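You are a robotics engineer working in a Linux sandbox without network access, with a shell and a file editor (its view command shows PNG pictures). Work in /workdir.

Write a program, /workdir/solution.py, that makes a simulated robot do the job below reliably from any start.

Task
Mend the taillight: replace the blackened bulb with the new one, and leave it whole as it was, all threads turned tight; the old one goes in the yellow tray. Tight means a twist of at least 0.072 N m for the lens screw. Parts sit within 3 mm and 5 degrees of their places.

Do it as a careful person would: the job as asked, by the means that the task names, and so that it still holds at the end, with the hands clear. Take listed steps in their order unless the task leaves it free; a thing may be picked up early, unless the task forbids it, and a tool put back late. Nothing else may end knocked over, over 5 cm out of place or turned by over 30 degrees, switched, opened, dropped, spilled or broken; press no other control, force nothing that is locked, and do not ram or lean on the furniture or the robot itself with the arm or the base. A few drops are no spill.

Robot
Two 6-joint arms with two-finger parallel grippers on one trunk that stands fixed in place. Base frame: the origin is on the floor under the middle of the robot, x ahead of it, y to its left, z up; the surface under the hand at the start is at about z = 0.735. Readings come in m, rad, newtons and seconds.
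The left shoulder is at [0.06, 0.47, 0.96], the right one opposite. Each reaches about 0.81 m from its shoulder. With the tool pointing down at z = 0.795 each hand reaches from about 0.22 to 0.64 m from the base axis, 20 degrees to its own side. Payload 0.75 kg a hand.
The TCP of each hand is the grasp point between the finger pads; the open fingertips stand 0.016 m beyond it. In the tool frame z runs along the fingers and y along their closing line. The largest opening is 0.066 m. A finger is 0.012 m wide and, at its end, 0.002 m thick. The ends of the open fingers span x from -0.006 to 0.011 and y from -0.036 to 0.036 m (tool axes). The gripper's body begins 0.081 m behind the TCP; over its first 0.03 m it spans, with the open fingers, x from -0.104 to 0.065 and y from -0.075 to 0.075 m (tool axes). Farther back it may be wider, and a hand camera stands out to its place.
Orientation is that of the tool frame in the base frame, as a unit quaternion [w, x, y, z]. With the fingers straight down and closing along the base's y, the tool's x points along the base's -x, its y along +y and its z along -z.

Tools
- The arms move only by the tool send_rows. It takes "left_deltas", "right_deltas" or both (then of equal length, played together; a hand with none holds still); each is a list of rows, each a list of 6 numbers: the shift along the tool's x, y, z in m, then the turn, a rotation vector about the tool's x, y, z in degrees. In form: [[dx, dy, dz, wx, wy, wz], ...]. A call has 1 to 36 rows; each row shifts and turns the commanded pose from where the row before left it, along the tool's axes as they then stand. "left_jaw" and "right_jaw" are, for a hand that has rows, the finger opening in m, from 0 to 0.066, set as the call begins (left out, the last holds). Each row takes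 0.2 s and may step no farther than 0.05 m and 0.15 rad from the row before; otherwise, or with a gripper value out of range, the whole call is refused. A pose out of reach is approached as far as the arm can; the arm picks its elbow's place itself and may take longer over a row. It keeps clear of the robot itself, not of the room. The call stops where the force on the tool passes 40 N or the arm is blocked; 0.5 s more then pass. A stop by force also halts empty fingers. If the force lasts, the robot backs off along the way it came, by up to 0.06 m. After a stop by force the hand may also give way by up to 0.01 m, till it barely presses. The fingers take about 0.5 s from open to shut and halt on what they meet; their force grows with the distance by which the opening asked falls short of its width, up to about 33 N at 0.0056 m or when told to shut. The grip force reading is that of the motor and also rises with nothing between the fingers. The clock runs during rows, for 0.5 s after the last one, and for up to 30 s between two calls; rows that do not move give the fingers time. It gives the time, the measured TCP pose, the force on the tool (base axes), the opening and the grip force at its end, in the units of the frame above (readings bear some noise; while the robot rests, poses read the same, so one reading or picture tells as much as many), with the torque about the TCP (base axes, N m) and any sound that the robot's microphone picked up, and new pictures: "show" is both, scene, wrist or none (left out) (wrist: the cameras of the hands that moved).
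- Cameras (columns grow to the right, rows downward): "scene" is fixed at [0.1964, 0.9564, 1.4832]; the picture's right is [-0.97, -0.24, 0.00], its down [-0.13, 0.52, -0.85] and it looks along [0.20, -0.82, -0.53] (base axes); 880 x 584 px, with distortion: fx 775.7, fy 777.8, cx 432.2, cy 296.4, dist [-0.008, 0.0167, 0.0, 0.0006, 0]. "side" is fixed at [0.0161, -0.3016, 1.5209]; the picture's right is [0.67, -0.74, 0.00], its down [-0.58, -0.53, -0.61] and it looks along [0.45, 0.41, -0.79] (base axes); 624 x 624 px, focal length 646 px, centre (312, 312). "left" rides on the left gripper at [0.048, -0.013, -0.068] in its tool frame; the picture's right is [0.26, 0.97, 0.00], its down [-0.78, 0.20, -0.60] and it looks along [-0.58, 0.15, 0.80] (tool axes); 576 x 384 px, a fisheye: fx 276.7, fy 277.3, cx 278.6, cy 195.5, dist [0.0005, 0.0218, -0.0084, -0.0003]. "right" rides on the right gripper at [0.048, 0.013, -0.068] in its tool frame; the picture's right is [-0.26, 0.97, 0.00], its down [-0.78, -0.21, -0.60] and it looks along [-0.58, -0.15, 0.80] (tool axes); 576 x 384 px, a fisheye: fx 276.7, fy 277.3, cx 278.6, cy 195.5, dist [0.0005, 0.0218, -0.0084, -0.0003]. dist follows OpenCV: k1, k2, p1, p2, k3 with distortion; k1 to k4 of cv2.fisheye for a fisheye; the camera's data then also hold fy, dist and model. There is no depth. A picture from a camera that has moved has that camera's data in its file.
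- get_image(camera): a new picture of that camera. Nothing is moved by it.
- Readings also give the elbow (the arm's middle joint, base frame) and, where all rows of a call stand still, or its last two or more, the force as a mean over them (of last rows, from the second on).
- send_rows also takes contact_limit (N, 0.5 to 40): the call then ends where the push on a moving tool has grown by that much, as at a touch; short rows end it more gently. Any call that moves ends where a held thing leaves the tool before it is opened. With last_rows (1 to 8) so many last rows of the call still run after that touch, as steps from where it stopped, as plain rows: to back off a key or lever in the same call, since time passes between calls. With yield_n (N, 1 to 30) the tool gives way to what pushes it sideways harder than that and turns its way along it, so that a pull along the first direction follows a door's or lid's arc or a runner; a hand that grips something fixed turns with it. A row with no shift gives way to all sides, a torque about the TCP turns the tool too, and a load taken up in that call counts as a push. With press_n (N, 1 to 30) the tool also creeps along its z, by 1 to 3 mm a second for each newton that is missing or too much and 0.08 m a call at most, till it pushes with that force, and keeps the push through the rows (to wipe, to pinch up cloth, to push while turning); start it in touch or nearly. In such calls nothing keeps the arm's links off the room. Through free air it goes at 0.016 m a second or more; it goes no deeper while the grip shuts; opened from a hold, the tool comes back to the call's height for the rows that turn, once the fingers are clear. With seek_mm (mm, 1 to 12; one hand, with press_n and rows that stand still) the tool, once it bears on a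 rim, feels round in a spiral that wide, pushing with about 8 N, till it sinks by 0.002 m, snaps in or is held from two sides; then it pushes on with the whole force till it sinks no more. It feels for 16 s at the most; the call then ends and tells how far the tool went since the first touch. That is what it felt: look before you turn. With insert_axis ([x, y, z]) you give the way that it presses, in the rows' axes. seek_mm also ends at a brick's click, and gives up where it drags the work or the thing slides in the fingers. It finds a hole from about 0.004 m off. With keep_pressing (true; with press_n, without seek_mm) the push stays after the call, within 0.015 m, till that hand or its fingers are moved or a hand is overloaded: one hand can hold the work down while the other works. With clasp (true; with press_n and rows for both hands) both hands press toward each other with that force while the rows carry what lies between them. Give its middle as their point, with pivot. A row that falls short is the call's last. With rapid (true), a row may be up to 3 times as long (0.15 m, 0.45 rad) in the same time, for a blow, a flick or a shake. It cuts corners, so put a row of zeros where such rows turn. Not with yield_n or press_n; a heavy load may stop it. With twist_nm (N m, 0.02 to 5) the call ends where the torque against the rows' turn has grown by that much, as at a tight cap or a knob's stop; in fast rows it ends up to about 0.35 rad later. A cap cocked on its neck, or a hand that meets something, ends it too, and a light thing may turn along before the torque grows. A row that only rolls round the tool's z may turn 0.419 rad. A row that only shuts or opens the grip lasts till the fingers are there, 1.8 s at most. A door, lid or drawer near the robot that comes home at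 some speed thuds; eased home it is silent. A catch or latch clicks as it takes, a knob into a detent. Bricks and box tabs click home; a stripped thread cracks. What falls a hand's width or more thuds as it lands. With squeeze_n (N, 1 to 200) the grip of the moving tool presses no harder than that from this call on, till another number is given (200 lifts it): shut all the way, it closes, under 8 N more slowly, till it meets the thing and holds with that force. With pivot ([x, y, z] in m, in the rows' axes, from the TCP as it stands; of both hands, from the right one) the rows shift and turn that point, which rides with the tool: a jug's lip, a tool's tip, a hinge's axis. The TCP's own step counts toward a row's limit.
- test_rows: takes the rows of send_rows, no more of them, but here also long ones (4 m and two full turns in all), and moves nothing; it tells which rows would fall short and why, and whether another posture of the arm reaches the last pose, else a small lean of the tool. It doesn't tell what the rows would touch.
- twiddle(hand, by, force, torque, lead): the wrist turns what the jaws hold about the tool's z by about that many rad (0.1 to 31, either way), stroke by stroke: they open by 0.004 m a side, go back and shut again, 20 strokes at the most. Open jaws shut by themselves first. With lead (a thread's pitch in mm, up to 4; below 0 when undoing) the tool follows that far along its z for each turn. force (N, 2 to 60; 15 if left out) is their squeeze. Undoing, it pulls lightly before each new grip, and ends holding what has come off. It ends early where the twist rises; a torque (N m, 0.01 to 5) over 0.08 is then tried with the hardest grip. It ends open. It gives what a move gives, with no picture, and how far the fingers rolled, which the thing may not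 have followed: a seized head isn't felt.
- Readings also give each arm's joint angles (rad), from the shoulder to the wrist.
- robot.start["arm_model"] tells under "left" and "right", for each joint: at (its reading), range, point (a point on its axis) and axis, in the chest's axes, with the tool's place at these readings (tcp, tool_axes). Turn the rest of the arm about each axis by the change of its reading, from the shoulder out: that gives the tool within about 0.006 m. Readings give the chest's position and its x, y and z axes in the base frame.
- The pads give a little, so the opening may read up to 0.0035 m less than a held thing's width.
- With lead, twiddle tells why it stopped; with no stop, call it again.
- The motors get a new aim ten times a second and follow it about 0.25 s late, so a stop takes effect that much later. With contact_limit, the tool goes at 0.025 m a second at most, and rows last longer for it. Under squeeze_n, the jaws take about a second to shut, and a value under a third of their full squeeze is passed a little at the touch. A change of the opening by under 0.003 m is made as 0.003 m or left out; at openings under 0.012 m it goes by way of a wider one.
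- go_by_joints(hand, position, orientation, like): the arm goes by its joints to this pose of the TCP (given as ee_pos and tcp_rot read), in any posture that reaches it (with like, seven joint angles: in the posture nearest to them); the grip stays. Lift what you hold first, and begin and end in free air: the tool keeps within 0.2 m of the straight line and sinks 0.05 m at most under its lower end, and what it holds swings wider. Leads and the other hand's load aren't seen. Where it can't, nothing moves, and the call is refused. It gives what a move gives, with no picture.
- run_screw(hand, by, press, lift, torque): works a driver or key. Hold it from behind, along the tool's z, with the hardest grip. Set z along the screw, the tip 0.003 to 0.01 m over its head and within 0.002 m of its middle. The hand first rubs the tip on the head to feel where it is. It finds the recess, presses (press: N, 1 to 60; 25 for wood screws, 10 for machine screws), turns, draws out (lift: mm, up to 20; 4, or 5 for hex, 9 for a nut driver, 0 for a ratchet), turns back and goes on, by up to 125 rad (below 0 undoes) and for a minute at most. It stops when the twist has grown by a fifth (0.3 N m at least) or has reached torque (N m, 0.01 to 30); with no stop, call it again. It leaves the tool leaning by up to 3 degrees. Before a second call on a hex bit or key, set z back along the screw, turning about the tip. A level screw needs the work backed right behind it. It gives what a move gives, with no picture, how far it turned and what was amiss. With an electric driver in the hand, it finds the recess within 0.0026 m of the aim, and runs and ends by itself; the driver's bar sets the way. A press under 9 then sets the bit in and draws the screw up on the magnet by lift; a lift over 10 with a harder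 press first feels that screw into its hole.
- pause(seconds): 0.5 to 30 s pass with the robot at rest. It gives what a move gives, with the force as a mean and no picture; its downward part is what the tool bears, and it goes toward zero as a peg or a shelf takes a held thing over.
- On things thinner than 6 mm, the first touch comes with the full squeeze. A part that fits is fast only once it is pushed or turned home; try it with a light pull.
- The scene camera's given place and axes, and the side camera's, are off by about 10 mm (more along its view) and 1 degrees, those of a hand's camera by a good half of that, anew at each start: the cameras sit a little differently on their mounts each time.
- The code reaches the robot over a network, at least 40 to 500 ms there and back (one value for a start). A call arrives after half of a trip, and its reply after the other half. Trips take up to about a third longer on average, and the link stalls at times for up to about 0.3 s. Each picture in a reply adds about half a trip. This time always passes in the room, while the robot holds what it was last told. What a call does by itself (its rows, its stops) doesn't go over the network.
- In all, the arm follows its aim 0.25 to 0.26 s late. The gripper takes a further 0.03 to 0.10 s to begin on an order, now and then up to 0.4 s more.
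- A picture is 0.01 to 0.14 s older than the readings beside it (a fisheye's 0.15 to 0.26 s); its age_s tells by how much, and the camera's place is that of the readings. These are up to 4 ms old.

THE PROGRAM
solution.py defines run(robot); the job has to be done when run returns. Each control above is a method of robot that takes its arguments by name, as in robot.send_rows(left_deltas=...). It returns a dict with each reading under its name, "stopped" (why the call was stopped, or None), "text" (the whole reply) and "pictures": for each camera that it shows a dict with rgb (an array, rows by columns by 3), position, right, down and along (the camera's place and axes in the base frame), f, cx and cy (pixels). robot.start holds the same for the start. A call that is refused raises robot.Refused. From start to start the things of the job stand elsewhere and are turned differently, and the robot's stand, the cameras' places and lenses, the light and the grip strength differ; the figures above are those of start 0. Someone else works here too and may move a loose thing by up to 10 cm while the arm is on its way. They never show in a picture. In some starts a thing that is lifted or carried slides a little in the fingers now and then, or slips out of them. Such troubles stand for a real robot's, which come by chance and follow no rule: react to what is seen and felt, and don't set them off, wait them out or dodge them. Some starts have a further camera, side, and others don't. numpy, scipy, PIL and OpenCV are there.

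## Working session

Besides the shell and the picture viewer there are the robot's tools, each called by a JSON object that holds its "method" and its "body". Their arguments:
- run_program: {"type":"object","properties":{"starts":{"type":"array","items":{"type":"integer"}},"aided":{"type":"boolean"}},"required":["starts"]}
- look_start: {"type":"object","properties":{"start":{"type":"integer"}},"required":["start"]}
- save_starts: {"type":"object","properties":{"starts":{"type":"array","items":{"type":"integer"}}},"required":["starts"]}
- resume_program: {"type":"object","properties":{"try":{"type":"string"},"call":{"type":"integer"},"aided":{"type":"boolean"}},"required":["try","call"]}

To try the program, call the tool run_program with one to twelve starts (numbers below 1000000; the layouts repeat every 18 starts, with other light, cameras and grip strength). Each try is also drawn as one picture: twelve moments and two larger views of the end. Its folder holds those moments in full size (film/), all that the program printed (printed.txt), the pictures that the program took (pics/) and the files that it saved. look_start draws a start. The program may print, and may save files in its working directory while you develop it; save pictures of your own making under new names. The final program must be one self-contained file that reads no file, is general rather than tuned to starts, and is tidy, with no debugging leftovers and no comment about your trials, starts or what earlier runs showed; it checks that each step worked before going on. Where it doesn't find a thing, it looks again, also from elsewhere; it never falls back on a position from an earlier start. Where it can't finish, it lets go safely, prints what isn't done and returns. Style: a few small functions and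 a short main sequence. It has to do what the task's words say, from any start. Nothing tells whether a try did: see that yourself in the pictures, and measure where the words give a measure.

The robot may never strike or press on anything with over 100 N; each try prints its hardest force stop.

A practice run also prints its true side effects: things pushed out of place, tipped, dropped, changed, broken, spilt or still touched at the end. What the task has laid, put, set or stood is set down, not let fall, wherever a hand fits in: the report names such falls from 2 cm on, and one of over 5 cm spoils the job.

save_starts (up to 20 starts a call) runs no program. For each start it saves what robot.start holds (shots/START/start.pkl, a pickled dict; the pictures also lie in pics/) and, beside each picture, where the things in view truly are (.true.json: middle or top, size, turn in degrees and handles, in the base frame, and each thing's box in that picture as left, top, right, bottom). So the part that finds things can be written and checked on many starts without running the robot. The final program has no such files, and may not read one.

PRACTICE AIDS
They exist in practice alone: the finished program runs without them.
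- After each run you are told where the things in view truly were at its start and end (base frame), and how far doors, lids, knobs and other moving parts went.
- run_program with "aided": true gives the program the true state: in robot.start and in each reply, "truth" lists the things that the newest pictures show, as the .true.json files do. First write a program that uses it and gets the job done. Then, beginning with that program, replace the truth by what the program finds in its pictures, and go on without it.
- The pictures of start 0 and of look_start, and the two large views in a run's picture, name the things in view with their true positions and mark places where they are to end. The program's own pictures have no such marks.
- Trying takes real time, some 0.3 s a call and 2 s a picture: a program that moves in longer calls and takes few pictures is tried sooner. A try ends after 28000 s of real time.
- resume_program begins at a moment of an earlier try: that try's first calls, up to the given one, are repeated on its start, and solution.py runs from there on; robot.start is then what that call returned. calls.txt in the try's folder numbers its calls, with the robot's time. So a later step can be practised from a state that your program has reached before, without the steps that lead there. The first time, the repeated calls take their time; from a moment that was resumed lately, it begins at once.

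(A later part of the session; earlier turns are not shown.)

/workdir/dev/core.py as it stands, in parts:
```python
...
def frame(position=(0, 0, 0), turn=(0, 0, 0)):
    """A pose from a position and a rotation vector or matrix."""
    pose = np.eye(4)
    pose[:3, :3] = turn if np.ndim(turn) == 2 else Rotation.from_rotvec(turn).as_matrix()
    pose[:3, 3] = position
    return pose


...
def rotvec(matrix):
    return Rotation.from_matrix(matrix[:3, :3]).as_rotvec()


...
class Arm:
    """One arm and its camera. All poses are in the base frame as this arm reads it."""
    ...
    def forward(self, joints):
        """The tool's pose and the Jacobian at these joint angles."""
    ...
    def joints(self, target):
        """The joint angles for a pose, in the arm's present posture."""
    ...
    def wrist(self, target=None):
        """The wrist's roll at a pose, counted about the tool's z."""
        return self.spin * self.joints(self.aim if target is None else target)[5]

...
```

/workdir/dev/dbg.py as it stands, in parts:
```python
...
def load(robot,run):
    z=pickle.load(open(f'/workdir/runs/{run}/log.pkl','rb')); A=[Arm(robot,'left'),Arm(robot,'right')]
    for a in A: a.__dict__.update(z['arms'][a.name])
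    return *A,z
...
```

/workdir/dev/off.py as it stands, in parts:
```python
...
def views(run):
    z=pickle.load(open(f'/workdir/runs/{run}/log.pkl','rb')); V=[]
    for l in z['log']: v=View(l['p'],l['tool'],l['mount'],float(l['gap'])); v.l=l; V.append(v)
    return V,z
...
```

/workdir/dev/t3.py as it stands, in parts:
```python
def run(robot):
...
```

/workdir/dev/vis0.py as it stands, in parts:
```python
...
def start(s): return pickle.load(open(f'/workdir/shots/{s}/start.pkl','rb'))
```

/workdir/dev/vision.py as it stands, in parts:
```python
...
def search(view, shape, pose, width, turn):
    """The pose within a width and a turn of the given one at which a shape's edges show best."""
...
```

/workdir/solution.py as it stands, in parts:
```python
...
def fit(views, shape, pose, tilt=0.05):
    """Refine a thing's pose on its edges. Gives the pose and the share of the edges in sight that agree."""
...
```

```bash
cd /workdir; cat dev/vision.py; cat dev/dbg.py; cat dev/h.py; cat dev/t3.py
```

```text
# ---------------------------------------------------------------- pictures

BRIGHTER, WARMER = np.array([0.6, 0.6, 0.6]), np.array([1.2, 0.3, -1.5])
FINGER_PARTS = [
    [[-0.0012, 0, TIP], [0.0086, 0, TIP], [0.0086, 0.0021, TIP], [0.018, 0.02, -0.028], [-0.022, 0.005, -0.044],
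     [0.018, 0.004, -0.044]],
    [[0.02, 0.003, -0.03], [0.02, 0.022, -0.024], [0.02, 0.036, -0.03], [0.02, 0.042, -0.05], [0.02, 0.06, -0.075],
     [-0.03, 0.0, -0.08], [-0.02, 0.003, -0.04]]]


class View:
    """A picture of a hand's fisheye camera with the pose that it was taken from."""

    def __init__(self, picture, tool, mount, gap):
        self.tool, self.camera, self.gap = tool, tool @ mount, gap
        self.focal, self.centre = np.array([picture["f"], picture["fy"]]), np.array([picture["cx"], picture["cy"]])
        self.lens = np.r_[picture["dist"][3::-1], 1]
        self.rgb = gaussian_filter(picture["rgb"].astype(float), (0.7, 0.7, 0))
        self.clear = self.without_fingers(gap)

    def without_fingers(self, gap):
        """Mask of what the fingers and the lens's dark corners leave free."""
        free = np.zeros(self.rgb.shape[:2], np.uint8)
        cv2.circle(free, self.centre.astype(int), 296, 1, -1)
        free[[0, -1]] = free[:, [0, -1]] = 0
        for side in (-1, 1):
            for part in FINGER_PARTS:
                corners = self.pixels(apply(self.tool, (np.array(part) + gap / 2 * Y) * [1, side, 1]))
                cv2.fillConvexPoly(free, cv2.convexHull(np.int32(corners)), 0)
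        return cv2.erode(free, np.ones((7, 7))).astype(float)

    def pixels(self, points, camera=None):
        local = apply(inv(self.camera if camera is None else camera), points)
        radius = norm(local[..., :2], axis=-1, keepdims=True) + 1e-12
        angle = np.arctan2(radius, local[..., 2:])
        return local[..., :2] / radius * angle * np.polyval(self.lens, angle ** 2) * self.focal + self.centre

    def rays(self, pixels):
        plane = (np.asarray(pixels) - self.centre) / self.focal
        angle = radius = norm(plane, axis=-1, keepdims=True)
        for _ in range(8):
            angle = radius / np.polyval(self.lens, angle ** 2)
        return np.concatenate([unit(plane) * np.sin(angle), np.cos(angle)], -1) @ self.camera[:3, :3].T

    def slopes(self, image=None):
        """The smoothed gradient, by row, column, channel and direction."""
        smooth = gaussian_filter(self.rgb if image is None else image, (1.5, 1.5, 0))
        return np.stack([np.gradient(smooth, axis=1), np.gradient(smooth, axis=0)], -1)

    def outline(self, edges):
        """Pixels and picture normals of edge samples."""
        ends = self.pixels(edges)
        return ends[:, 0], unit(ends[:, 1] - ends[:, 0])[:, ::-1] * [-1, 1]

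    def snap(self, pixels, normals, tones, reach):
        """The strongest edge of the right tone near each pixel along its normal, and a weight for it."""
        steps = np.arange(-reach - 1, reach + 1.01, 0.5)
        colours = sample(self.rgb, pixels[:, None] + normals[:, None] * steps[:, None])
        change = strength(colours[:, 2:] - colours[:, :-2], tones[:, None])
        best, rows = change[:, 1:-1].argmax(1) + 1, np.arange(len(pixels))
        before, peak, after = (change[rows, best + k] for k in (-1, 0, 1))
        offset = steps[best + 1] + 0.25 * np.clip((before - after) / np.minimum(before - 2 * peak + after, -1e-9), -1, 1)
        return pixels + normals * offset[:, None], np.clip(peak / 10, 0, 1) * (peak >= before) * (peak >= after)


def strength(change, tones):
    """How much of a change of colour goes the way of the tone; with no tone, any change counts."""
    return np.where(tones.any(-1), (change * tones).sum(-1), norm(change, axis=-1))


def sample(image, pixels):
    """Interpolated values of a picture."""
    if image.ndim == 3:
        return np.stack([sample(image[..., c], pixels) for c in range(image.shape[2])], -1)
    return map_coordinates(image, [pixels[..., 1], pixels[..., 0]], order=1, mode="nearest")


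def nearest(image, pixels):
    column, row = np.moveaxis(np.round(pixels).astype(int), -1, 0)
    return image[np.clip(row, 0, image.shape[0] - 1), np.clip(column, 0, image.shape[1] - 1)]


def grid(*axes):
    return np.stack(np.meshgrid(*axes), -1).reshape(-1, len(axes))


def edges_along(points, spacing):
    """Edge samples (a point and one just beyond it) along a line of points."""
    points = np.array(points, float)
    way = np.r_[0, np.cumsum(norm(np.diff(points, axis=0), axis=1))]
    at = np.arange(spacing / 2, way[-1] - 1e-4, spacing)[:, None] + [0, 1e-4]
    return np.stack([np.interp(at, way, column) for column in points.T], -1)


def rounded(half_x, half_y, radius, height=0.0, spacing=0.004):
    """Edge samples round a level rectangle with round corners."""
    points = [[x * (half_x - radius) + radius * np.cos(a), y * (half_y - radius) + radius * np.sin(a), height]
              for k, (x, y) in enumerate([(1, 1), (-1, 1), (-1, -1), (1, -1)])
              for a in np.linspace(k, k + 1, 12) * np.pi / 2]
    return edges_along(points + points[:1], spacing)


def finger_edges(gap):
    """The outline of the two fingertips in the tool frame, with the dark side always on the same hand."""
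    inner = [[-0.01, 0.0024, -0.0094], [-0.0021, 0.0002, 0.0134]]
    end = [[0.0, 0, TIP], [0.0076, 0, TIP]]
    outer = [[0.009, 0.0028, 0.0142], [0.012, 0.0087, -0.0002]]
    one = np.vstack([edges_along(line, 0.0013) for line in (inner, end, outer)]) + gap / 2 * Y
    return np.vstack([one * [1, -1, 1], one[:, ::-1]])


def fit_mount(mount, shots):
    """Where the camera truly sits on the hand, from pictures of the fingers at known gaps."""
    span = np.arange(-0.018, 0.0181, 0.001)
    shifts, score = grid(span, span, span[::2]), 0
    for view, gap in shots:
        view.camera, edges = mount, finger_edges(gap)
        slopes = view.slopes(np.log(view.rgb.max(2, keepdims=True) + 10))[:, :, 0]
        found = nearest(slopes, view.pixels(edges[:, 0] - shifts[:, None]))
        score = score + np.clip((found * view.outline(edges)[1]).sum(-1), -0.03, 0.1).sum(1)
    change = np.r_[shifts[np.argmax(score)], 0, 0, 0]

    def moved(change):
        return frame(change[:3]) @ mount @ frame(turn=change[3:])

    def errors(change):
        return np.concatenate([weight * ((view.pixels(points, moved(change)) - seen) * normals).sum(1) / 0.3
                               for view, points, normals, seen, weight in matches] + [change / 0.007])

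    for reach in (4, 3, 2, 2):
        matches = []
        for view, gap in shots:
            view.camera = moved(change)
            pixels, normals = view.outline(finger_edges(gap))
            matches.append((view, finger_edges(gap)[:, 0], normals, *view.snap(pixels, normals, BRIGHTER[None], reach)))
        change = least_squares(errors, change, loss="soft_l1", x_scale=[1e-3] * 3 + [1e-2] * 3).x
    weights = np.concatenate([match[4] for match in matches])
    return moved(change), np.mean((np.abs(errors(change)[:-6]) < 2) & (weights > 0.3))


def search(view, shape, pose, width, turn):
    """The pose within a width and a turn of the given one at which a shape's edges show best."""
    slopes, best = view.slopes() * view.clear[..., None, None], (-1, pose)
    span = np.linspace(-width, width, 2 * int(min(width / 0.001, 16)) + 1)
    shifts = grid(span, span, [0])
    for rise, yaw in grid(np.linspace(-1, 1, 5) * min(width / 2, 0.015), np.arange(-turn, turn + 0.001, 0.035)):
        trial = pose @ frame(rise * Z, yaw * Z)
        edges, tones = (part[::2] for part in shape(apply(inv(trial), view.camera[:3, 3])))
        edges = apply(trial, edges)
        found = nearest(slopes, view.pixels(edges[:, 0] + (shifts @ trial[:3, :3].T)[:, None]))
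        score = np.clip(strength((found * view.outline(edges)[1][:, None]).sum(-1), tones), 0, 10).sum(1)
        if score.max() > best[0]:
            best = score.max(), trial @ frame(shifts[score.argmax()])
    return best[1]


def fit(views, shape, pose, tilt=0.05):
    """Refine a thing's pose on its edges. Gives the pose and the share of the edges in sight that agree."""
    change, spread = np.zeros(6), np.array([0.02, 0.02, 0.02, tilt, tilt, 0.1])

    def errors(change):
        trial = pose @ frame(change[:3], change[3:])
        return np.concatenate([weight * ((view.pixels(apply(trial, points)) - seen) * normals).sum(1) / 0.4
                               for view, points, normals, seen, weight in matches] + [change / spread])

    for reach in (5, 3, 2, 2):
        trial, matches = pose @ frame(change[:3], change[3:]), []
        for view in views:
            edges, tones = shape(apply(inv(trial), view.camera[:3, 3]))
            pixels, normals = view.outline(apply(trial, edges))
            seen = nearest(view.clear, pixels) > 0
            snapped = view.snap(pixels[seen], normals[seen], tones[seen], reach)
            matches.append((view, edges[seen, 0], normals[seen], *snapped))
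        change = least_squares(errors, change, loss="soft_l1", x_scale=[1e-3] * 3 + [1e-2] * 3).x
    weights = np.concatenate([match[4] for match in matches])
    agreeing = np.sum((np.abs(errors(change)[:-6]) < 2) & (weights > 0.3))
    return pose @ frame(change[:3], change[3:]), agreeing / max(len(weights), 25)


def disc(view, image, point, radius, width):
    """The ray to the middle of a round spot that is darker in this image than its ground, and its contrast."""
    along = unit(point - view.camera[:3, 3])
    across = unit(np.cross(view.camera[:3, 1], along))
    plane, pitch = np.array([across, np.cross(along, across)]), radius / 16
    spokes = np.array([[np.cos(a), np.sin(a)] for a in np.arange(24) * np.pi / 12])
    span = np.arange(-width, width, 2 * pitch)
    centres = grid(span, span)

    def at(places):
        return sample(image, view.pixels(point + places @ plane))

    steps = at(centres[:, None] + 1.25 * radius * spokes) - at(centres[:, None] + 0.75 * radius * spokes)
    contrast = np.sort(steps, axis=1)[:, :16].mean(1)
    circle = np.r_[centres[contrast.argmax()], radius]
    for _ in range(3):
        radii = circle[2] + np.linspace(-0.3, 0.3, 25) * radius
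        rise = np.clip(np.gradient(at(circle[:2] + spokes[:, None] * radii[:, None]), axis=1), 0, None) ** 3 + 1e-12
        rim = circle[:2] + spokes * ((rise * radii).sum(1) / rise.sum(1))[:, None]
        circle = least_squares(lambda c: (norm(rim - c[:2], axis=1) - c[2]) / pitch, circle, loss="soft_l1", x_scale=1e-3).x
    return unit(point + circle[:2] @ plane - view.camera[:3, 3]), contrast.max()


def crossing(views, rays):
    """The point nearest to the rays of these views, and by how much they miss it."""
    parts = [(np.eye(3) - np.outer(ray, ray), view.camera[:3, 3]) for view, ray in zip(views, rays)]
    point = np.linalg.solve(sum(p for p, _ in parts), sum(p @ origin for p, origin in parts))
    return point, max(norm(p @ (point - origin)) for p, origin in parts)


def redness(rgb):
    return np.log(2 * (rgb[..., 0] + 8) / (rgb[..., 1] + rgb[..., 2] + 16))


LENS_EDGES = rounded(0.0649, 0.0279, 0.0115)


def lens_shape(eye):
    return LENS_EDGES, 0 * LENS_EDGES[:, 0]


import pickle
np.set_printoptions(precision=4,suppress=True,linewidth=200)
LOG=[]; _look=Arm.look
def look(self,**kw):
    v=_look(self,**kw); LOG.append(dict(h=self.name,p=self.reading['pictures'][self.name],tool=v.tool,mount=self.mount,truth=self.reading.get('truth'),t=self.reading['clock'],gap=self.read('finger_gap'))); return v
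Arm.look=look
def save(arms,**kw):
    pickle.dump(dict(log=LOG,arms={a.name:dict(aim=a.aim,sag=a.sag,mount=a.mount) for a in arms},**kw),open('log.pkl','wb'))
def load(robot,run):
    z=pickle.load(open(f'/workdir/runs/{run}/log.pkl','rb')); A=[Arm(robot,'left'),Arm(robot,'right')]
    for a in A: a.__dict__.update(z['arms'][a.name])
    return *A,z
def things(a,*names):
    a.look(); return [(t['name'][:9],t['centre'],t['yaw'],t['tilt']) for t in a.reading['truth'] if any(n in t['name'] for n in names)]
def true_pose(tr,name='red tail lens',z=0.795):
    t=[t for t in tr if t['name']==name][0]; return frame(t['centre'][:2]+[z],np.radians(t['yaw'])*Z)
def st(a,tag=''):
    print(tag,'t',a.reading['clock'],a.read('ee_pos'),'w %.2f'%a.wrist(a.pose()),'F',a.read('ft_force'),'Mz',a.read('moment')[2],'gap',a.read('finger_gap'),a.read('grip_force'),a.reading['stopped'] or '',[l for l in a.reading['text'].split('\n') if not l.startswith(('left','right','chest','clock'))] or '')
def over(thing,offset,yaw=0):
    return thing@down(offset,yaw-yaw_of(thing))
def calibrate(a,where):
    a.move(down(where)); shots=[]
    for gap in(0.066,0.03):
        a.grip(gap,rows=2); shots.append((a.look(),float(a.read('finger_gap'))))
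    a.mount,q=fit_mount(MOUNTS[a.name],shots); print('cal',q,(a.mount[:3,3]-MOUNTS[a.name][:3,3])*1e3)
def track(a,W,w):
    v=a.look(); W,q=fit([v],lens_shape,search(v,lens_shape,W,w,0.105 if w>0.01 else 0.035),0.1 if w>0.01 else 0.02); print('lens',round(q,2),W[:3,3],W[:2,2]); return W
def undo(a,W,sx):
    a.move(over(W,[sx,0,0.09]),jaw=0.04); W=track(a,W,0.03); a.reach(over(W,[sx,0,0.045])); W=track(a,W,0.006); a.reach(over(W,[sx,0,0.03])); V=[]
    for w in(-1,0.9,2.8): a.roll_to(w); V.append(a.look(right_jaw=0.03) if 0 else a.look())
    W,q=fit(V,lens_shape,W); S=apply(W,[sx,0,0.002]); R=[disc(v,redness(v.rgb),S,0.0043,0.008) for v in V]; x,e=crossing(V,[r[0] for r in R]); print(q,W[:3,3],W[:2,2],apply(inv(W),x),e,[round(r[1],2) for r in R])
    B=over(W,[0,0,0],yaw_of(a.aim)+np.pi); B[:3,3]=x-B[:3,:3]@[0.0015,0,0.014]; a.grip(0.018)
    print(a.reach(B@frame(-0.004*Z),0.001,0.002,6),a.reach(B,0.0015,0.002,2)); st(a); c=a.aim; a.press(6); st(a); print(a.grip(0,rows=2),apply(inv(a.pose()),x))
    a.roll(-1.4,0.2); a.move(c@frame(turn=-1.4*Z)); a.roll_to(-2.8); G=[]
    for i in range(9):
        a.grip(0.018); a.roll_to(2.8); G.append(a.grip(0)); a.roll_to(-2.8); G.append(float(a.read('ee_pos')[2]))
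    print(G); a.grip(0.02); a.move(frame(0.07*Z)@a.aim); a.roll_to(0.8); print(things(a,'lens screw','body')); return W
def run(robot):
    L,R,z=load(robot,'023_start6'); park={L:down([0.25,0.35,1.0]),R:down([0.25,-0.35,1.0])}
    things(R); W=true_pose(R.reading['truth']); W=undo(R,W,0.046)
    yaw=yaw_of(W)+np.pi; R.move(over(W,[0,0,0.08],yaw),jaw=0.066); W=track(R,W,0.02); R.reach(over(W,[0,0,0.035],yaw)); W=track(R,W,0.006)
    R.reach(over(W,[0,0,-0.004],yaw)); R.look(); R.grip(0,15,5); st(R); R.look()
    for dz in(0.012,0.012,0.012,0.03): R.move(frame(dz*Z)@R.aim); print(things(R,'lens','body'))
    R.move(frame([0.07,-0.2,0.03])@R.aim); R.look(); B=true_pose(robot.get_image(camera='scene')['truth'],'taillight body',0.795); B=frame([0.003,0.018,-0.002],[0.075,0.075,0.05])@frame(-B[:3,3])@B; B[:3,3]+=true_pose(robot.get_image(camera='scene')['truth'],'taillight body',0.795)[:3,3]
    L.move(over(B,[0,0,0.12]),jaw=0.066); L.look(); L.reach(over(B,[0,0,0.06]))
    for w in(-2.5,-1.5,-0.5,0.5,1.5,2.5): L.roll_to(w); L.look()
    L.reach(over(B,[0,0,0.025]))
    for w in(2.5,1,-0.5,-2): L.roll_to(w); L.look()
    print(things(L,'bulb','body')); save([L,R],W=W,B=B)
```

```bash
cd /workdir; cat dev/off.py dev/b2.py dev/mk.sh dev/mont.py; ls runs | tail -12; cat runs/024_start6/printed.txt | tail -20; cat shots/6/pics/*scene*.true.json | head -c 3000
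```

```text
import sys,pickle; sys.path.insert(0,'/workdir/dev')
for f in('core','vision'): exec(open(f'/workdir/dev/{f}.py').read())
from mont import mont
np.set_printoptions(precision=4,suppress=True,linewidth=200)
def views(run):
    z=pickle.load(open(f'/workdir/runs/{run}/log.pkl','rb')); V=[]
    for l in z['log']: v=View(l['p'],l['tool'],l['mount'],float(l['gap'])); v.l=l; V.append(v)
    return V,z
def draw(v,*Ps,scale=2,crop=None,mask=False,gamma=0.7):
    im=(255*(v.l['p']['rgb'][:,:,::-1]/255.)**gamma).astype(np.uint8)
    if mask: im[...,1][v.clear==0]//=2
    im=cv2.resize(im,None,fx=scale,fy=scale,interpolation=cv2.INTER_CUBIC); cols=[(0,255,0),(255,0,255),(255,255,0),(0,255,255),(255,128,0)]
    for k,P in enumerate(Ps):
        for u in v.pixels(np.reshape(P,(-1,3))):
            if np.all(np.abs(u)<5000): cv2.circle(im,tuple(int(round(a)) for a in ((u+0.5)*scale-0.5)*16),18,cols[k%5],-1,cv2.LINE_AA,4)
    if crop is not None:
        c=(v.pixels(crop[0])*scale).astype(int); w,h=crop[1]; im=np.pad(im,((h,h),(w,w),(0,0)))[c[1]+h//2:c[1]+h//2+h,c[0]+w//2:c[0]+w//2+w]
    return im
from off import *
V,z=views('024_start6'); U=V[17:27]; G=[0]*6+[1]*4
names='hx hy r h tx ty tr th ea eb eh ph pr hr'.split()
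D=np.array([0.07,0.033,0.016,0.01,0.035,0.046,0.005,0.003,0.035,0.023,0.016,0.044,0.0055,0.0024])
def rr(a,b,r):
    P=[]
    for k,(sx,sy) in enumerate([(1,1),(-1,1),(-1,-1),(1,-1)]):
        for t in np.linspace(k,k+1,7)[1:-1]*np.pi/2: P.append([sx*(a-r)+r*np.cos(t),sy*(b-r)+r*np.sin(t),np.cos(t),np.sin(t)])
        for t in np.linspace(-1,1,(24,9)[k%2]): P.append([[-t*(a-r),b,0,1],[-a,-t*(b-r),-1,0],[t*(a-r),-b,0,-1],[a,t*(b-r),1,0]][k])
    return np.array(P)
A0=rr(*D[:3]); kA=(A0[:,1]>-0.032)|(np.abs(A0[:,0])>0.039); kT=rr(*D[4:7])[:,1]<-0.036
def model(D,cam):
    hx,hy,r,h,tx,ty,tr,th,ea,eb,eh,ph,pr,hr=D; out=[]; sg=[]
    for P,hh in((rr(hx,hy,r)[kA],h),(rr(tx,ty,tr)[kT],th)):
        far=((cam[:2]-P[:,:2])*P[:,2:]).sum(1)<0; out.append(np.c_[P[:,:2],far*hh,P[:,2:]]); sg+=[WARMER]*len(P)
    t=np.arange(40)*np.pi/20; c,s=np.cos(t),np.sin(t); out.append(np.c_[ea*c,eb*s,0*t+eh,unit(np.c_[c/ea,s/eb])]); sg+=[-BRIGHTER]*40
    c,s=c[::4],s[::4]
    for x in(-0.046,0.046): out.append(np.c_[x+hr*c,hr*s,0*c+ph-0.0015,c,s]); sg+=[BRIGHTER]*10
    P=np.vstack(out); return np.stack([P[:,:3],P[:,:3]+1e-4*np.c_[-P[:,4],P[:,3],0*P[:,0]]],1),np.array(sg)
B=frame([0.3692,0.0058,0.744],[0.07,0.075,0])@frame(turn=-1.479*Z); x=np.r_[D,np.zeros(6),0.002,-0.002,np.zeros(4)]; n=len(D)
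pose=lambda x,g:B@frame(x[n+6*g:n+6*g+3],x[n+6*g+3:n+6*g+6])
for L in(7,5,4,3,2,2):
    M=[]
    for v,g in zip(U,G):
        P=pose(x,g); cam=apply(inv(P),v.camera[:3,3]); E,sg=model(x[:n],cam); px,nm=v.outline(apply(P,E)); q,w=v.snap(px,nm,sg,L); M.append((v,g,cam,nm,q,w*nearest(v.clear,px)))
    f=lambda x:np.concatenate([w*((v.pixels(apply(pose(x,g),model(x[:n],cam)[0][:,0]))-q)*nm).sum(1)/0.4 for v,g,cam,nm,q,w in M]+[(x[:n]-D)/np.r_[3e-3,[0.003]*(n-1)]])
    o=least_squares(f,x,loss='cauchy',x_scale=1e-3); x=o.x; print(np.median(np.abs(o.fun)),dict(zip(names,np.round(x[:n]*1e3,1).tolist())))
for g in(0,1): P=pose(x,g); print(P[:3,3],P[:2,2],yaw_of(P))
Ps=[pose(x,g) for g in G]; pickle.dump(Ps,open('body.pkl','wb'))
mont([draw(U[i],apply(Ps[i],model(x[:n],apply(inv(Ps[i]),U[i].camera[:3,3]))[0][:,0]),apply(Ps[i],[[0.046,0,0.044],[-0.046,0,0.044],[0,0,0.036]]),scale=3,mask=True,crop=(Ps[i][:3,3]+[0,0,0.01],(900,700))) for i in(2,6)],2,0.85)
#!/bin/bash
cd /workdir/dev; cat $(for f in "$@"; do echo $f.py; done) > ../solution.py; python3 -m py_compile ../solution.py
import sys,cv2,numpy as np
def mont(ims,cols,scale=1,out='/workdir/view/a.png',labels=None):
    ims=[cv2.resize(i,None,fx=scale,fy=scale,interpolation=cv2.INTER_CUBIC if scale>1 else cv2.INTER_AREA) for i in ims]
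    H=max(i.shape[0] for i in ims); W=max(i.shape[1] for i in ims)
    rows=(len(ims)+cols-1)//cols; o=np.zeros((rows*H,cols*W,3),np.uint8)
    for k,i in enumerate(ims):
        o[k//cols*H:k//cols*H+i.shape[0],k%cols*W:k%cols*W+i.shape[1]]=i
        if labels: cv2.putText(o,str(labels[k]),(k%cols*W+4,k//cols*H+16),0,0.55,(0,255,0),1,cv2.LINE_AA)
    cv2.imwrite(out,o)
if __name__=='__main__':
    mont([cv2.imread(f) for f in sys.argv[3:]],int(sys.argv[1]),float(sys.argv[2]),labels=[f.split('/')[-1][:-4] for f in sys.argv[3:]])
019_start1
019_start2
019_start3
019_start4
019_start5
019_start6
019_start7
020_start6
021_start6
022_start6
023_start6
024_start6
lens 0.94 [ 0.3652 -0.0097  0.7921] [-0.0577 -0.018 ]
lens 0.95 [ 0.3627 -0.0088  0.7927] [-0.061  -0.0027]
0.7574257425742574 [ 0.3618 -0.0083  0.793 ] [-0.0608  0.0031] [0.0463 0.0002 0.0028] 0.0004388133632120821 [np.float64(0.69), np.float64(0.69), np.float64(0.41)]
True True
 t 335.3 [ 0.3667 -0.0561  0.8103] w 2.80 F [-1.1 -1.2 -0.7] Mz 0.02 gap 0.0181 0.2  
 t 337.0 [ 0.3669 -0.0561  0.81  ] w 2.80 F [-0.1 -1.9  8.8] Mz -0.05 gap 0.0178 0.1  
0.0078 [0.0022 0.0012 0.0138]
[0.0078, 0.8116, 0.0078, 0.8121, 0.0078, 0.8132, 0.0078, 0.8137, 0.0078, 0.8141, 0.0078, 0.8144, 0.0078, 0.8139, 0.0078, 0.8139, 0.0078, 0.8137]
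[('taillight', [0.362, -0.017, 0.767], -88.0, 0), ('lens scre', [0.367, 0.029, 0.792], -156.0, 0), ('lens scre', [0.37, -0.063, 0.792], -128.0, 0)]
lens 0.83 [ 0.37   -0.0091  0.7951] [-0.0473 -0.0092]
lens 0.83 [ 0.3679 -0.0107  0.7934] [-0.0401 -0.0198]
 t 459.1 [ 0.3678 -0.01    0.7914] w -0.73 F [-4.1 -5.7  0.8] Mz 0.02 gap 0.0554 12.9  
[('taillight', [0.362, -0.019, 0.767], -87.0, 0), ('red tail ', [0.369, -0.018, 0.777], -87.0, 1), ('lens scre', [0.367, 0.028, 0.792], -155.0, 0), ('lens scre', [0.371, -0.064, 0.792], -123.0, 0)]
[('taillight', [0.362, -0.019, 0.767], -87.0, 0), ('red tail ', [0.368, -0.019, 0.788], -87.0, 1), ('lens scre', [0.366, 0.028, 0.8], -154.0, 1), ('lens scre', [0.371, -0.064, 0.802], -123.0, 1)]
[('taillight', [0.362, -0.019, 0.767], -87.0, 0), ('red tail ', [0.368, -0.019, 0.798], -87.0, 1), ('lens scre', [0.367, 0.028, 0.811], -154.0, 1), ('lens scre', [0.371, -0.064, 0.812], -123.0, 1)]
[('taillight', [0.362, -0.019, 0.767], -87.0, 0), ('red tail ', [0.369, -0.018, 0.827], -87.0, 1), ('lens scre', [0.367, 0.029, 0.84], -154.0, 1), ('lens scre', [0.372, -0.063, 0.841], -123.0, 1)]
[('taillight', [0.362, -0.019, 0.767], -87.0, 0), ('new bulb', [0.322, -0.2, 0.754], -106.0, 78), ('blackened', [0.368, -0.018, 0.773], -87.0, 0)]
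{"time_s": 0.0, "things": [{"name": "taillight body", "centre": [0.351, -0.014, 0.767], "size": [0.14, 0.079, 0.044], "yaw": -103.0, "tilt": 0, "foot_top_z": [0.745, 0.789], "box": [409, 382, 519, 462]}, {"name": "red tail lens", "centre": [0.358, -0.015, 0.773], "size": [0.13, 0.056, 0.043], "yaw": -103.0, "tilt": 0, "foot_top_z": [0.752, 0.795], "box": [413, 346, 515, 452]}, {"name": "new bulb", "centre": [0.322, -0.201, 0.754], "size": [0.023, 0.023, 0.039], "yaw": -106.0, "tilt": 78, "foot_top_z": [0.739, 0.77], "box": [560, 500, 596, 542]}, {"name": "lens screw", "centre": [0.368, 0.029, 0.787], "size": [0.009, 0.009, 0.024], "yaw": -103.0, "tilt": 0, "foot_top_z": [0.775, 0.799], "box": [435, 354, 444, 362]}, {"name": "lens screw", "centre": [0.347, -0.06, 0.787], "size": [0.009, 0.009, 0.024], "yaw": -103.0, "tilt": 0, "foot_top_z": [0.775, 0.799], "box": [482, 399, 491, 407]}, {"name": "yellow tray", "top": [0.379, 0.145, 0.749], "size": [0.104, 0.084], "yaw": -85.0}, {"name": "orange cross screwdriver", "centre": [0.26, -0.208, 0.76], "size": [0.204, 0.034, 0.031], "yaw": -85.0, "tilt": 0, "foot_top_z": [0.745, 0.776], "handles": [[0.254, -0.151, 0.76]], "box": [444, 487, 593, 593]}, {"name": "taillight parts board", "centre": [0.337, -0.06, 0.746], "size": [0.56, 0.28, 0.022], "yaw": -85.0, "tilt": 0, "foot_top_z": [0.735, 0.757], "box": [254, 330, 761, 594]}, {"name": "yellow tray", "centre": [0.379, 0.145, 0.76], "size": [0.11, 0.09, 0.03], "yaw": -85.0, "tilt": 0, "foot_top_z": [0.745, 0.775], "box": [326, 303, 435, 381]}, {"name": "taillight leaflet", "centre": [0.669, -0.072, 0.868], "size": [0.42, 0.193, 0.265], "yaw": -107.0, "tilt": 0, "foot_top_z": [0.735, 1.0], "box": [511, 107, 789, 460]}]}
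```

View /workdir/start0/pics/000_scene.png

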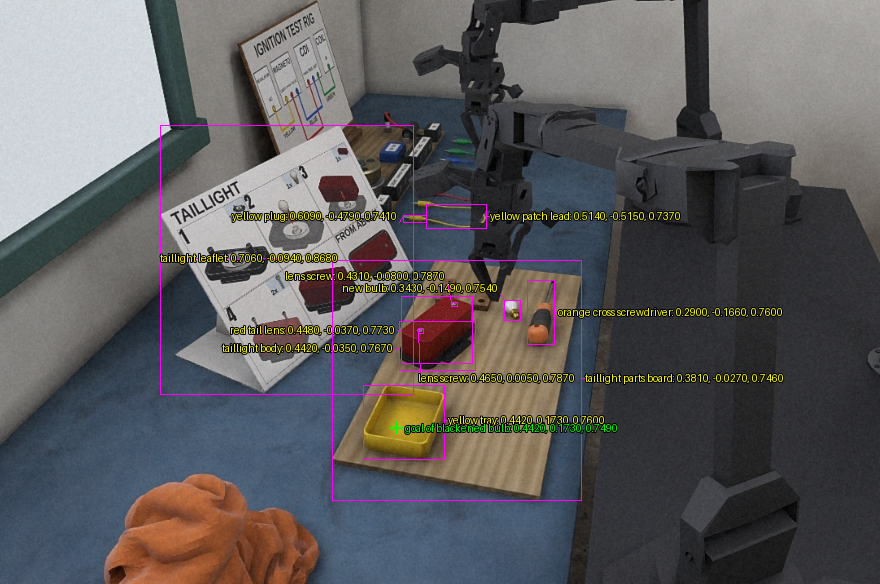

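```bash
cd /workdir/dev; cat > j1.py <<'E'
from off import *
import types
rob=types.SimpleNamespace(start=pickle.load(open('/workdir/shots/6/start.pkl','rb')))
A={h:Arm(rob,h) for h in('left','right')}
def tp(tr,name='red tail lens',z=0.795):
    t=[t for t in tr if t['name']==name]
    return (frame(t[0]['centre'][:2]+[z],np.radians(t[0]['yaw'])*Z),t[0]) if t else (None,None)
D={'left':[],'right':[]}
for run in('022_start6','023_start6','024_start6'):
    try: V,z=views(run)
    except Exception as e: print(run,e); continue
    for i,v in enumerate(V):
        T,t=tp(v.l['truth'] or [])
        if T is None or abs(t['centre'][2]-0.773)>0.0011: continue
        W=search(v,lens_shape,T,0.03,0.14); W,q=fit([v],lens_shape,W,0.1)
        if q<0.7: continue
        true=T@inv(W)@v.tool; e=true[:3,3]-v.tool[:3,3]; r=rotvec(true@inv(v.tool))
        print(run[:3],i,v.l['h'][0],round(q,2),v.tool[:3,3],'w%.1f'%A[v.l['h']].wrist(v.tool),np.round(e*1e3,1),np.round(np.degrees(r),1))
        D[v.l['h']].append((v.tool,true))
for h,a in A.items():
    J=[a.joints(t) for t,_ in D[h]]
    def f(o): 
        out=[]
        for (t,tr),j in zip(D[h],J):
            p=t@inv(a.forward(j)[0])@a.forward(j+o)[0]; out+=list((tr[:3,3]-p[:3,3])/0.002)+list(rotvec(tr@inv(p))/0.015)
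        return np.r_[out,o/0.1]
    o=least_squares(f,np.zeros(6),loss='soft_l1'); print(h,np.degrees(o.x)); print(np.round(o.fun[:-6].reshape(-1,6)*[2,2,2,.86,.86,.86],1))
E
python3 j1.py
```

```text
022_start6 list indices must be integers or slices, not str
023 0 l 0.92 [0.2421 0.1004 0.8623] w-1.1 [-20.4 -20.5   5.6] [-4.1 -3.3 -2.8]
023 2 l 0.99 [0.3675 0.0313 0.8878] w-1.0 [ -6.4 -15.8   1.3] [-4.7 -4.3 -3.1]
023 3 l 0.7 [0.3709 0.0513 0.8397] w-0.9 [  5.6 -28.7 -12.8] [-3.3  2.5 -2.8]
023 4 l 0.72 [0.3749 0.0483 0.8266] w-1.0 [  1.6 -27.3 -11.1] [-3.5 -1.8 -2.7]
023 5 l 0.93 [0.3747 0.0483 0.8265] w0.9 [ -5.7 -16.6   0.2] [-4.1 -3.8 -2.9]
023 7 l 0.72 [0.3712 0.0497 0.875 ] w0.8 [ -5.  -36.    3.9] [ 2.6 -3.1 -3.6]
023 10 r 0.96 [ 0.3476 -0.0594  0.8857] w1.0 [ 2.8 -7.7  1.9] [-0.   3.5 -5.9]
023 11 r 0.97 [ 0.3435 -0.0457  0.8534] w1.0 [ 2.4 -8.2  2.9] [ 0.   2.8 -5.8]
023 12 r 0.76 [ 0.343  -0.0388  0.8402] w-1.0 [ 1.2 -2.6  4.3] [-2.7  1.6 -5.5]
023 13 r 0.93 [ 0.3433 -0.0391  0.8416] w0.9 [ 2.6 -6.2  4.1] [-1.3  3.  -5.8]
023 14 r 0.92 [ 0.3433 -0.039   0.8424] w2.8 [-0.8 -4.8  1.8] [-3.3  0.  -4.4]
023 15 r 0.96 [ 0.3408 -0.0405  0.8946] w0.8 [ 3.  -9.1  3.5] [ 0.2  2.7 -4.9]
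024 0 r 0.98 [ 0.3408 -0.0405  0.895 ] w0.8 [ 2.6 -9.   3.4] [ 0.2  2.4 -4.9]
024 1 r 0.94 [ 0.3701 -0.0612  0.8763] w0.9 [ 2.3 -5.6  3.3] [-0.8  3.3 -6. ]
024 2 r 0.96 [ 0.3696 -0.0557  0.8382] w1.0 [ 2.9 -7.8  1.9] [ 0.   3.5 -6.3]
024 3 r 0.71 [ 0.3684 -0.0538  0.8245] w-1.0 [ 6.2 -8.2  8. ] [-4.7  6.3 -5.5]
024 4 r 0.9 [ 0.3681 -0.0547  0.8233] w0.9 [ 2.8 -8.5  1.1] [ 0.6  2.8 -6.2]
024 5 r 0.98 [ 0.3672 -0.0551  0.8238] w2.8 [ 3.1 -8.4  1.6] [ 0.2  3.6 -6.4]
024 6 r 0.96 [ 0.3665 -0.0564  0.8747] w0.8 [ 2.1 -7.5  1.3] [ 0.2  3.7 -6.6]
024 7 r 0.85 [ 0.3574 -0.0065  0.8744] w-0.7 [ 2.1 -5.2  0.3] [-0.4  2.7 -6.3]
024 8 r 0.83 [ 0.3674 -0.0101  0.8287] w-0.7 [ 1.5 -4.9  1.5] [-0.8  2.2 -6.5]
024 9 r 0.86 [ 0.3681 -0.0113  0.7896] w-0.7 [ 2.2 -7.4  0.3] [ 0.5 -1.9 -6.5]
left [ 2.1934  0.0114 -0.1504 -0.6358 -4.7534 -0.624 ]
[[-14.8   1.5   4.2   0.   -0.8   0.5]
 [ -0.5   9.   -0.1  -1.   -1.   -0.1]
 [ 10.3  -4.1 -12.2   0.5   5.8  -0. ]
 [  6.2  -2.7 -10.5   0.2   1.6   0.2]
 [ -1.    8.1   0.8  -0.4  -0.4   0.1]
 [ -0.2 -11.5   4.4   6.2   0.   -0.5]]
right [-1.5564  0.3598 -1.0244  2.4204  2.5842  3.6695]
[[ 0.8 -1.2 -0.3  0.3  0.5  0. ]
 [ 0.2 -1.8 -0.2  0.6 -0.  -0. ]
 [-0.8  4.1  0.9 -1.9 -0.9  0.2]
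 [ 0.5  0.5  0.6 -0.4  0.5 -0.1]
 [-2.8  2.  -1.7 -2.6 -2.4  1.3]
 [ 1.2 -1.9 -0.2  1.   0.2  0.4]
 [ 0.8 -1.8 -0.3  1.1 -0.1  0.3]
 [ 0.5  1.2  1.  -0.5  0.4 -0.2]
 [ 0.2 -0.6  0.6  0.2  0.5 -0.1]
 [ 3.4 -0.8  6.7 -4.3  3.6  0.9]
 [ 0.  -1.1 -0.2  0.7 -0.1  0.1]
 [ 0.3 -1.1  0.3  0.4  0.7 -0.1]
 [-0.1 -0.2 -0.4  0.3  0.7 -0.6]
 [-0.8  2.7 -1.2 -0.2 -0.3 -0.5]
 [-1.6  3.  -0.  -0.6 -0.7 -0.5]
 [-1.2  0.4 -1.   0.6 -4.9 -0.4]]
```

```bash
cd /workdir/dev; python3 b2.py | tail -3
```

```text
0.5830589438555944 {'hx': 71.0, 'hy': 33.4, 'r': 16.9, 'h': 6.8, 'tx': 34.6, 'ty': 46.8, 'tr': 6.8, 'th': -3.5, 'ea': 35.0, 'eb': 23.0, 'eh': 9.9, 'ph': 39.0, 'pr': 5.5, 'hr': 2.4}
[0.3696 0.0069 0.7493] [ 0.0651 -0.0717] -1.4806059267563625
[0.3726 0.0043 0.7496] [ 0.0651 -0.0749] -1.4788513857992611
```

View /workdir/view/a.png

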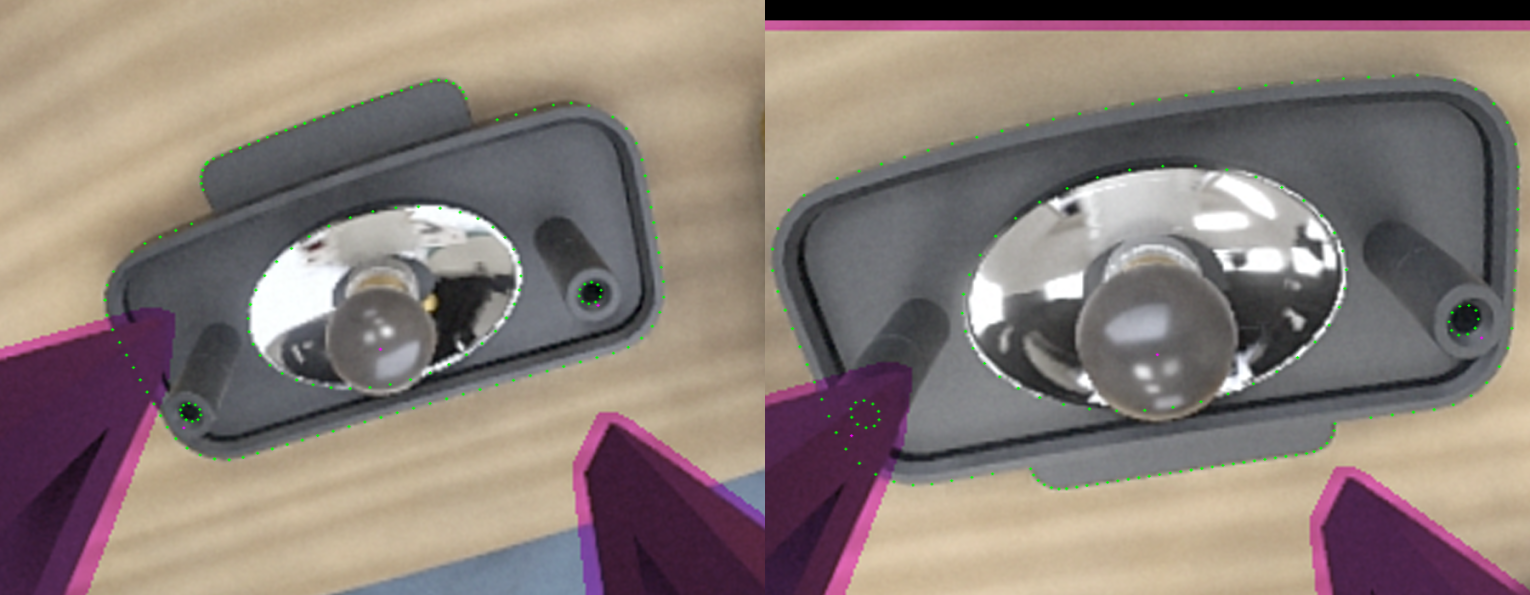

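```bash
cd /workdir/dev; sed -e "s/names='hx hy r h tx ty tr th ea eb eh ph pr hr'/names='hx hy r h tx ty tr th ea eb eh ph h0 hr'/" -e "s/D=np.array(\[.*/D=np.array([0.07,0.033,0.016,0.012,0.035,0.046,0.006,0.003,0.035,0.023,0.015,0.044,0.004,0.0024])/" -e "s/eh,ph,pr,hr=D/eh,ph,h0,hr=D/" -e "s/for P,hh in((rr(hx,hy,r)\[kA\],h),(rr(tx,ty,tr)\[kT\],th)):/for P,hh,lo in((rr(hx,hy,r)[kA],h,h0),(rr(tx,ty,tr)[kT],th,0)):/" -e "s/far\*hh,/np.where(far,hh,lo),/" b2.py > b3.py; python3 b3.py | tail -3
```

```text
0.5111056590874661 {'hx': 71.1, 'hy': 33.6, 'r': 17.1, 'h': 8.0, 'tx': 34.6, 'ty': 46.7, 'tr': 6.8, 'th': -2.0, 'ea': 35.0, 'eb': 23.0, 'eh': 11.3, 'ph': 40.4, 'h0': 8.4, 'hr': 2.4}
[0.3695 0.0069 0.7479] [ 0.0659 -0.0723] -1.4808251167881559
[0.3726 0.0044 0.7482] [ 0.0663 -0.0748] -1.4794377609583014
```

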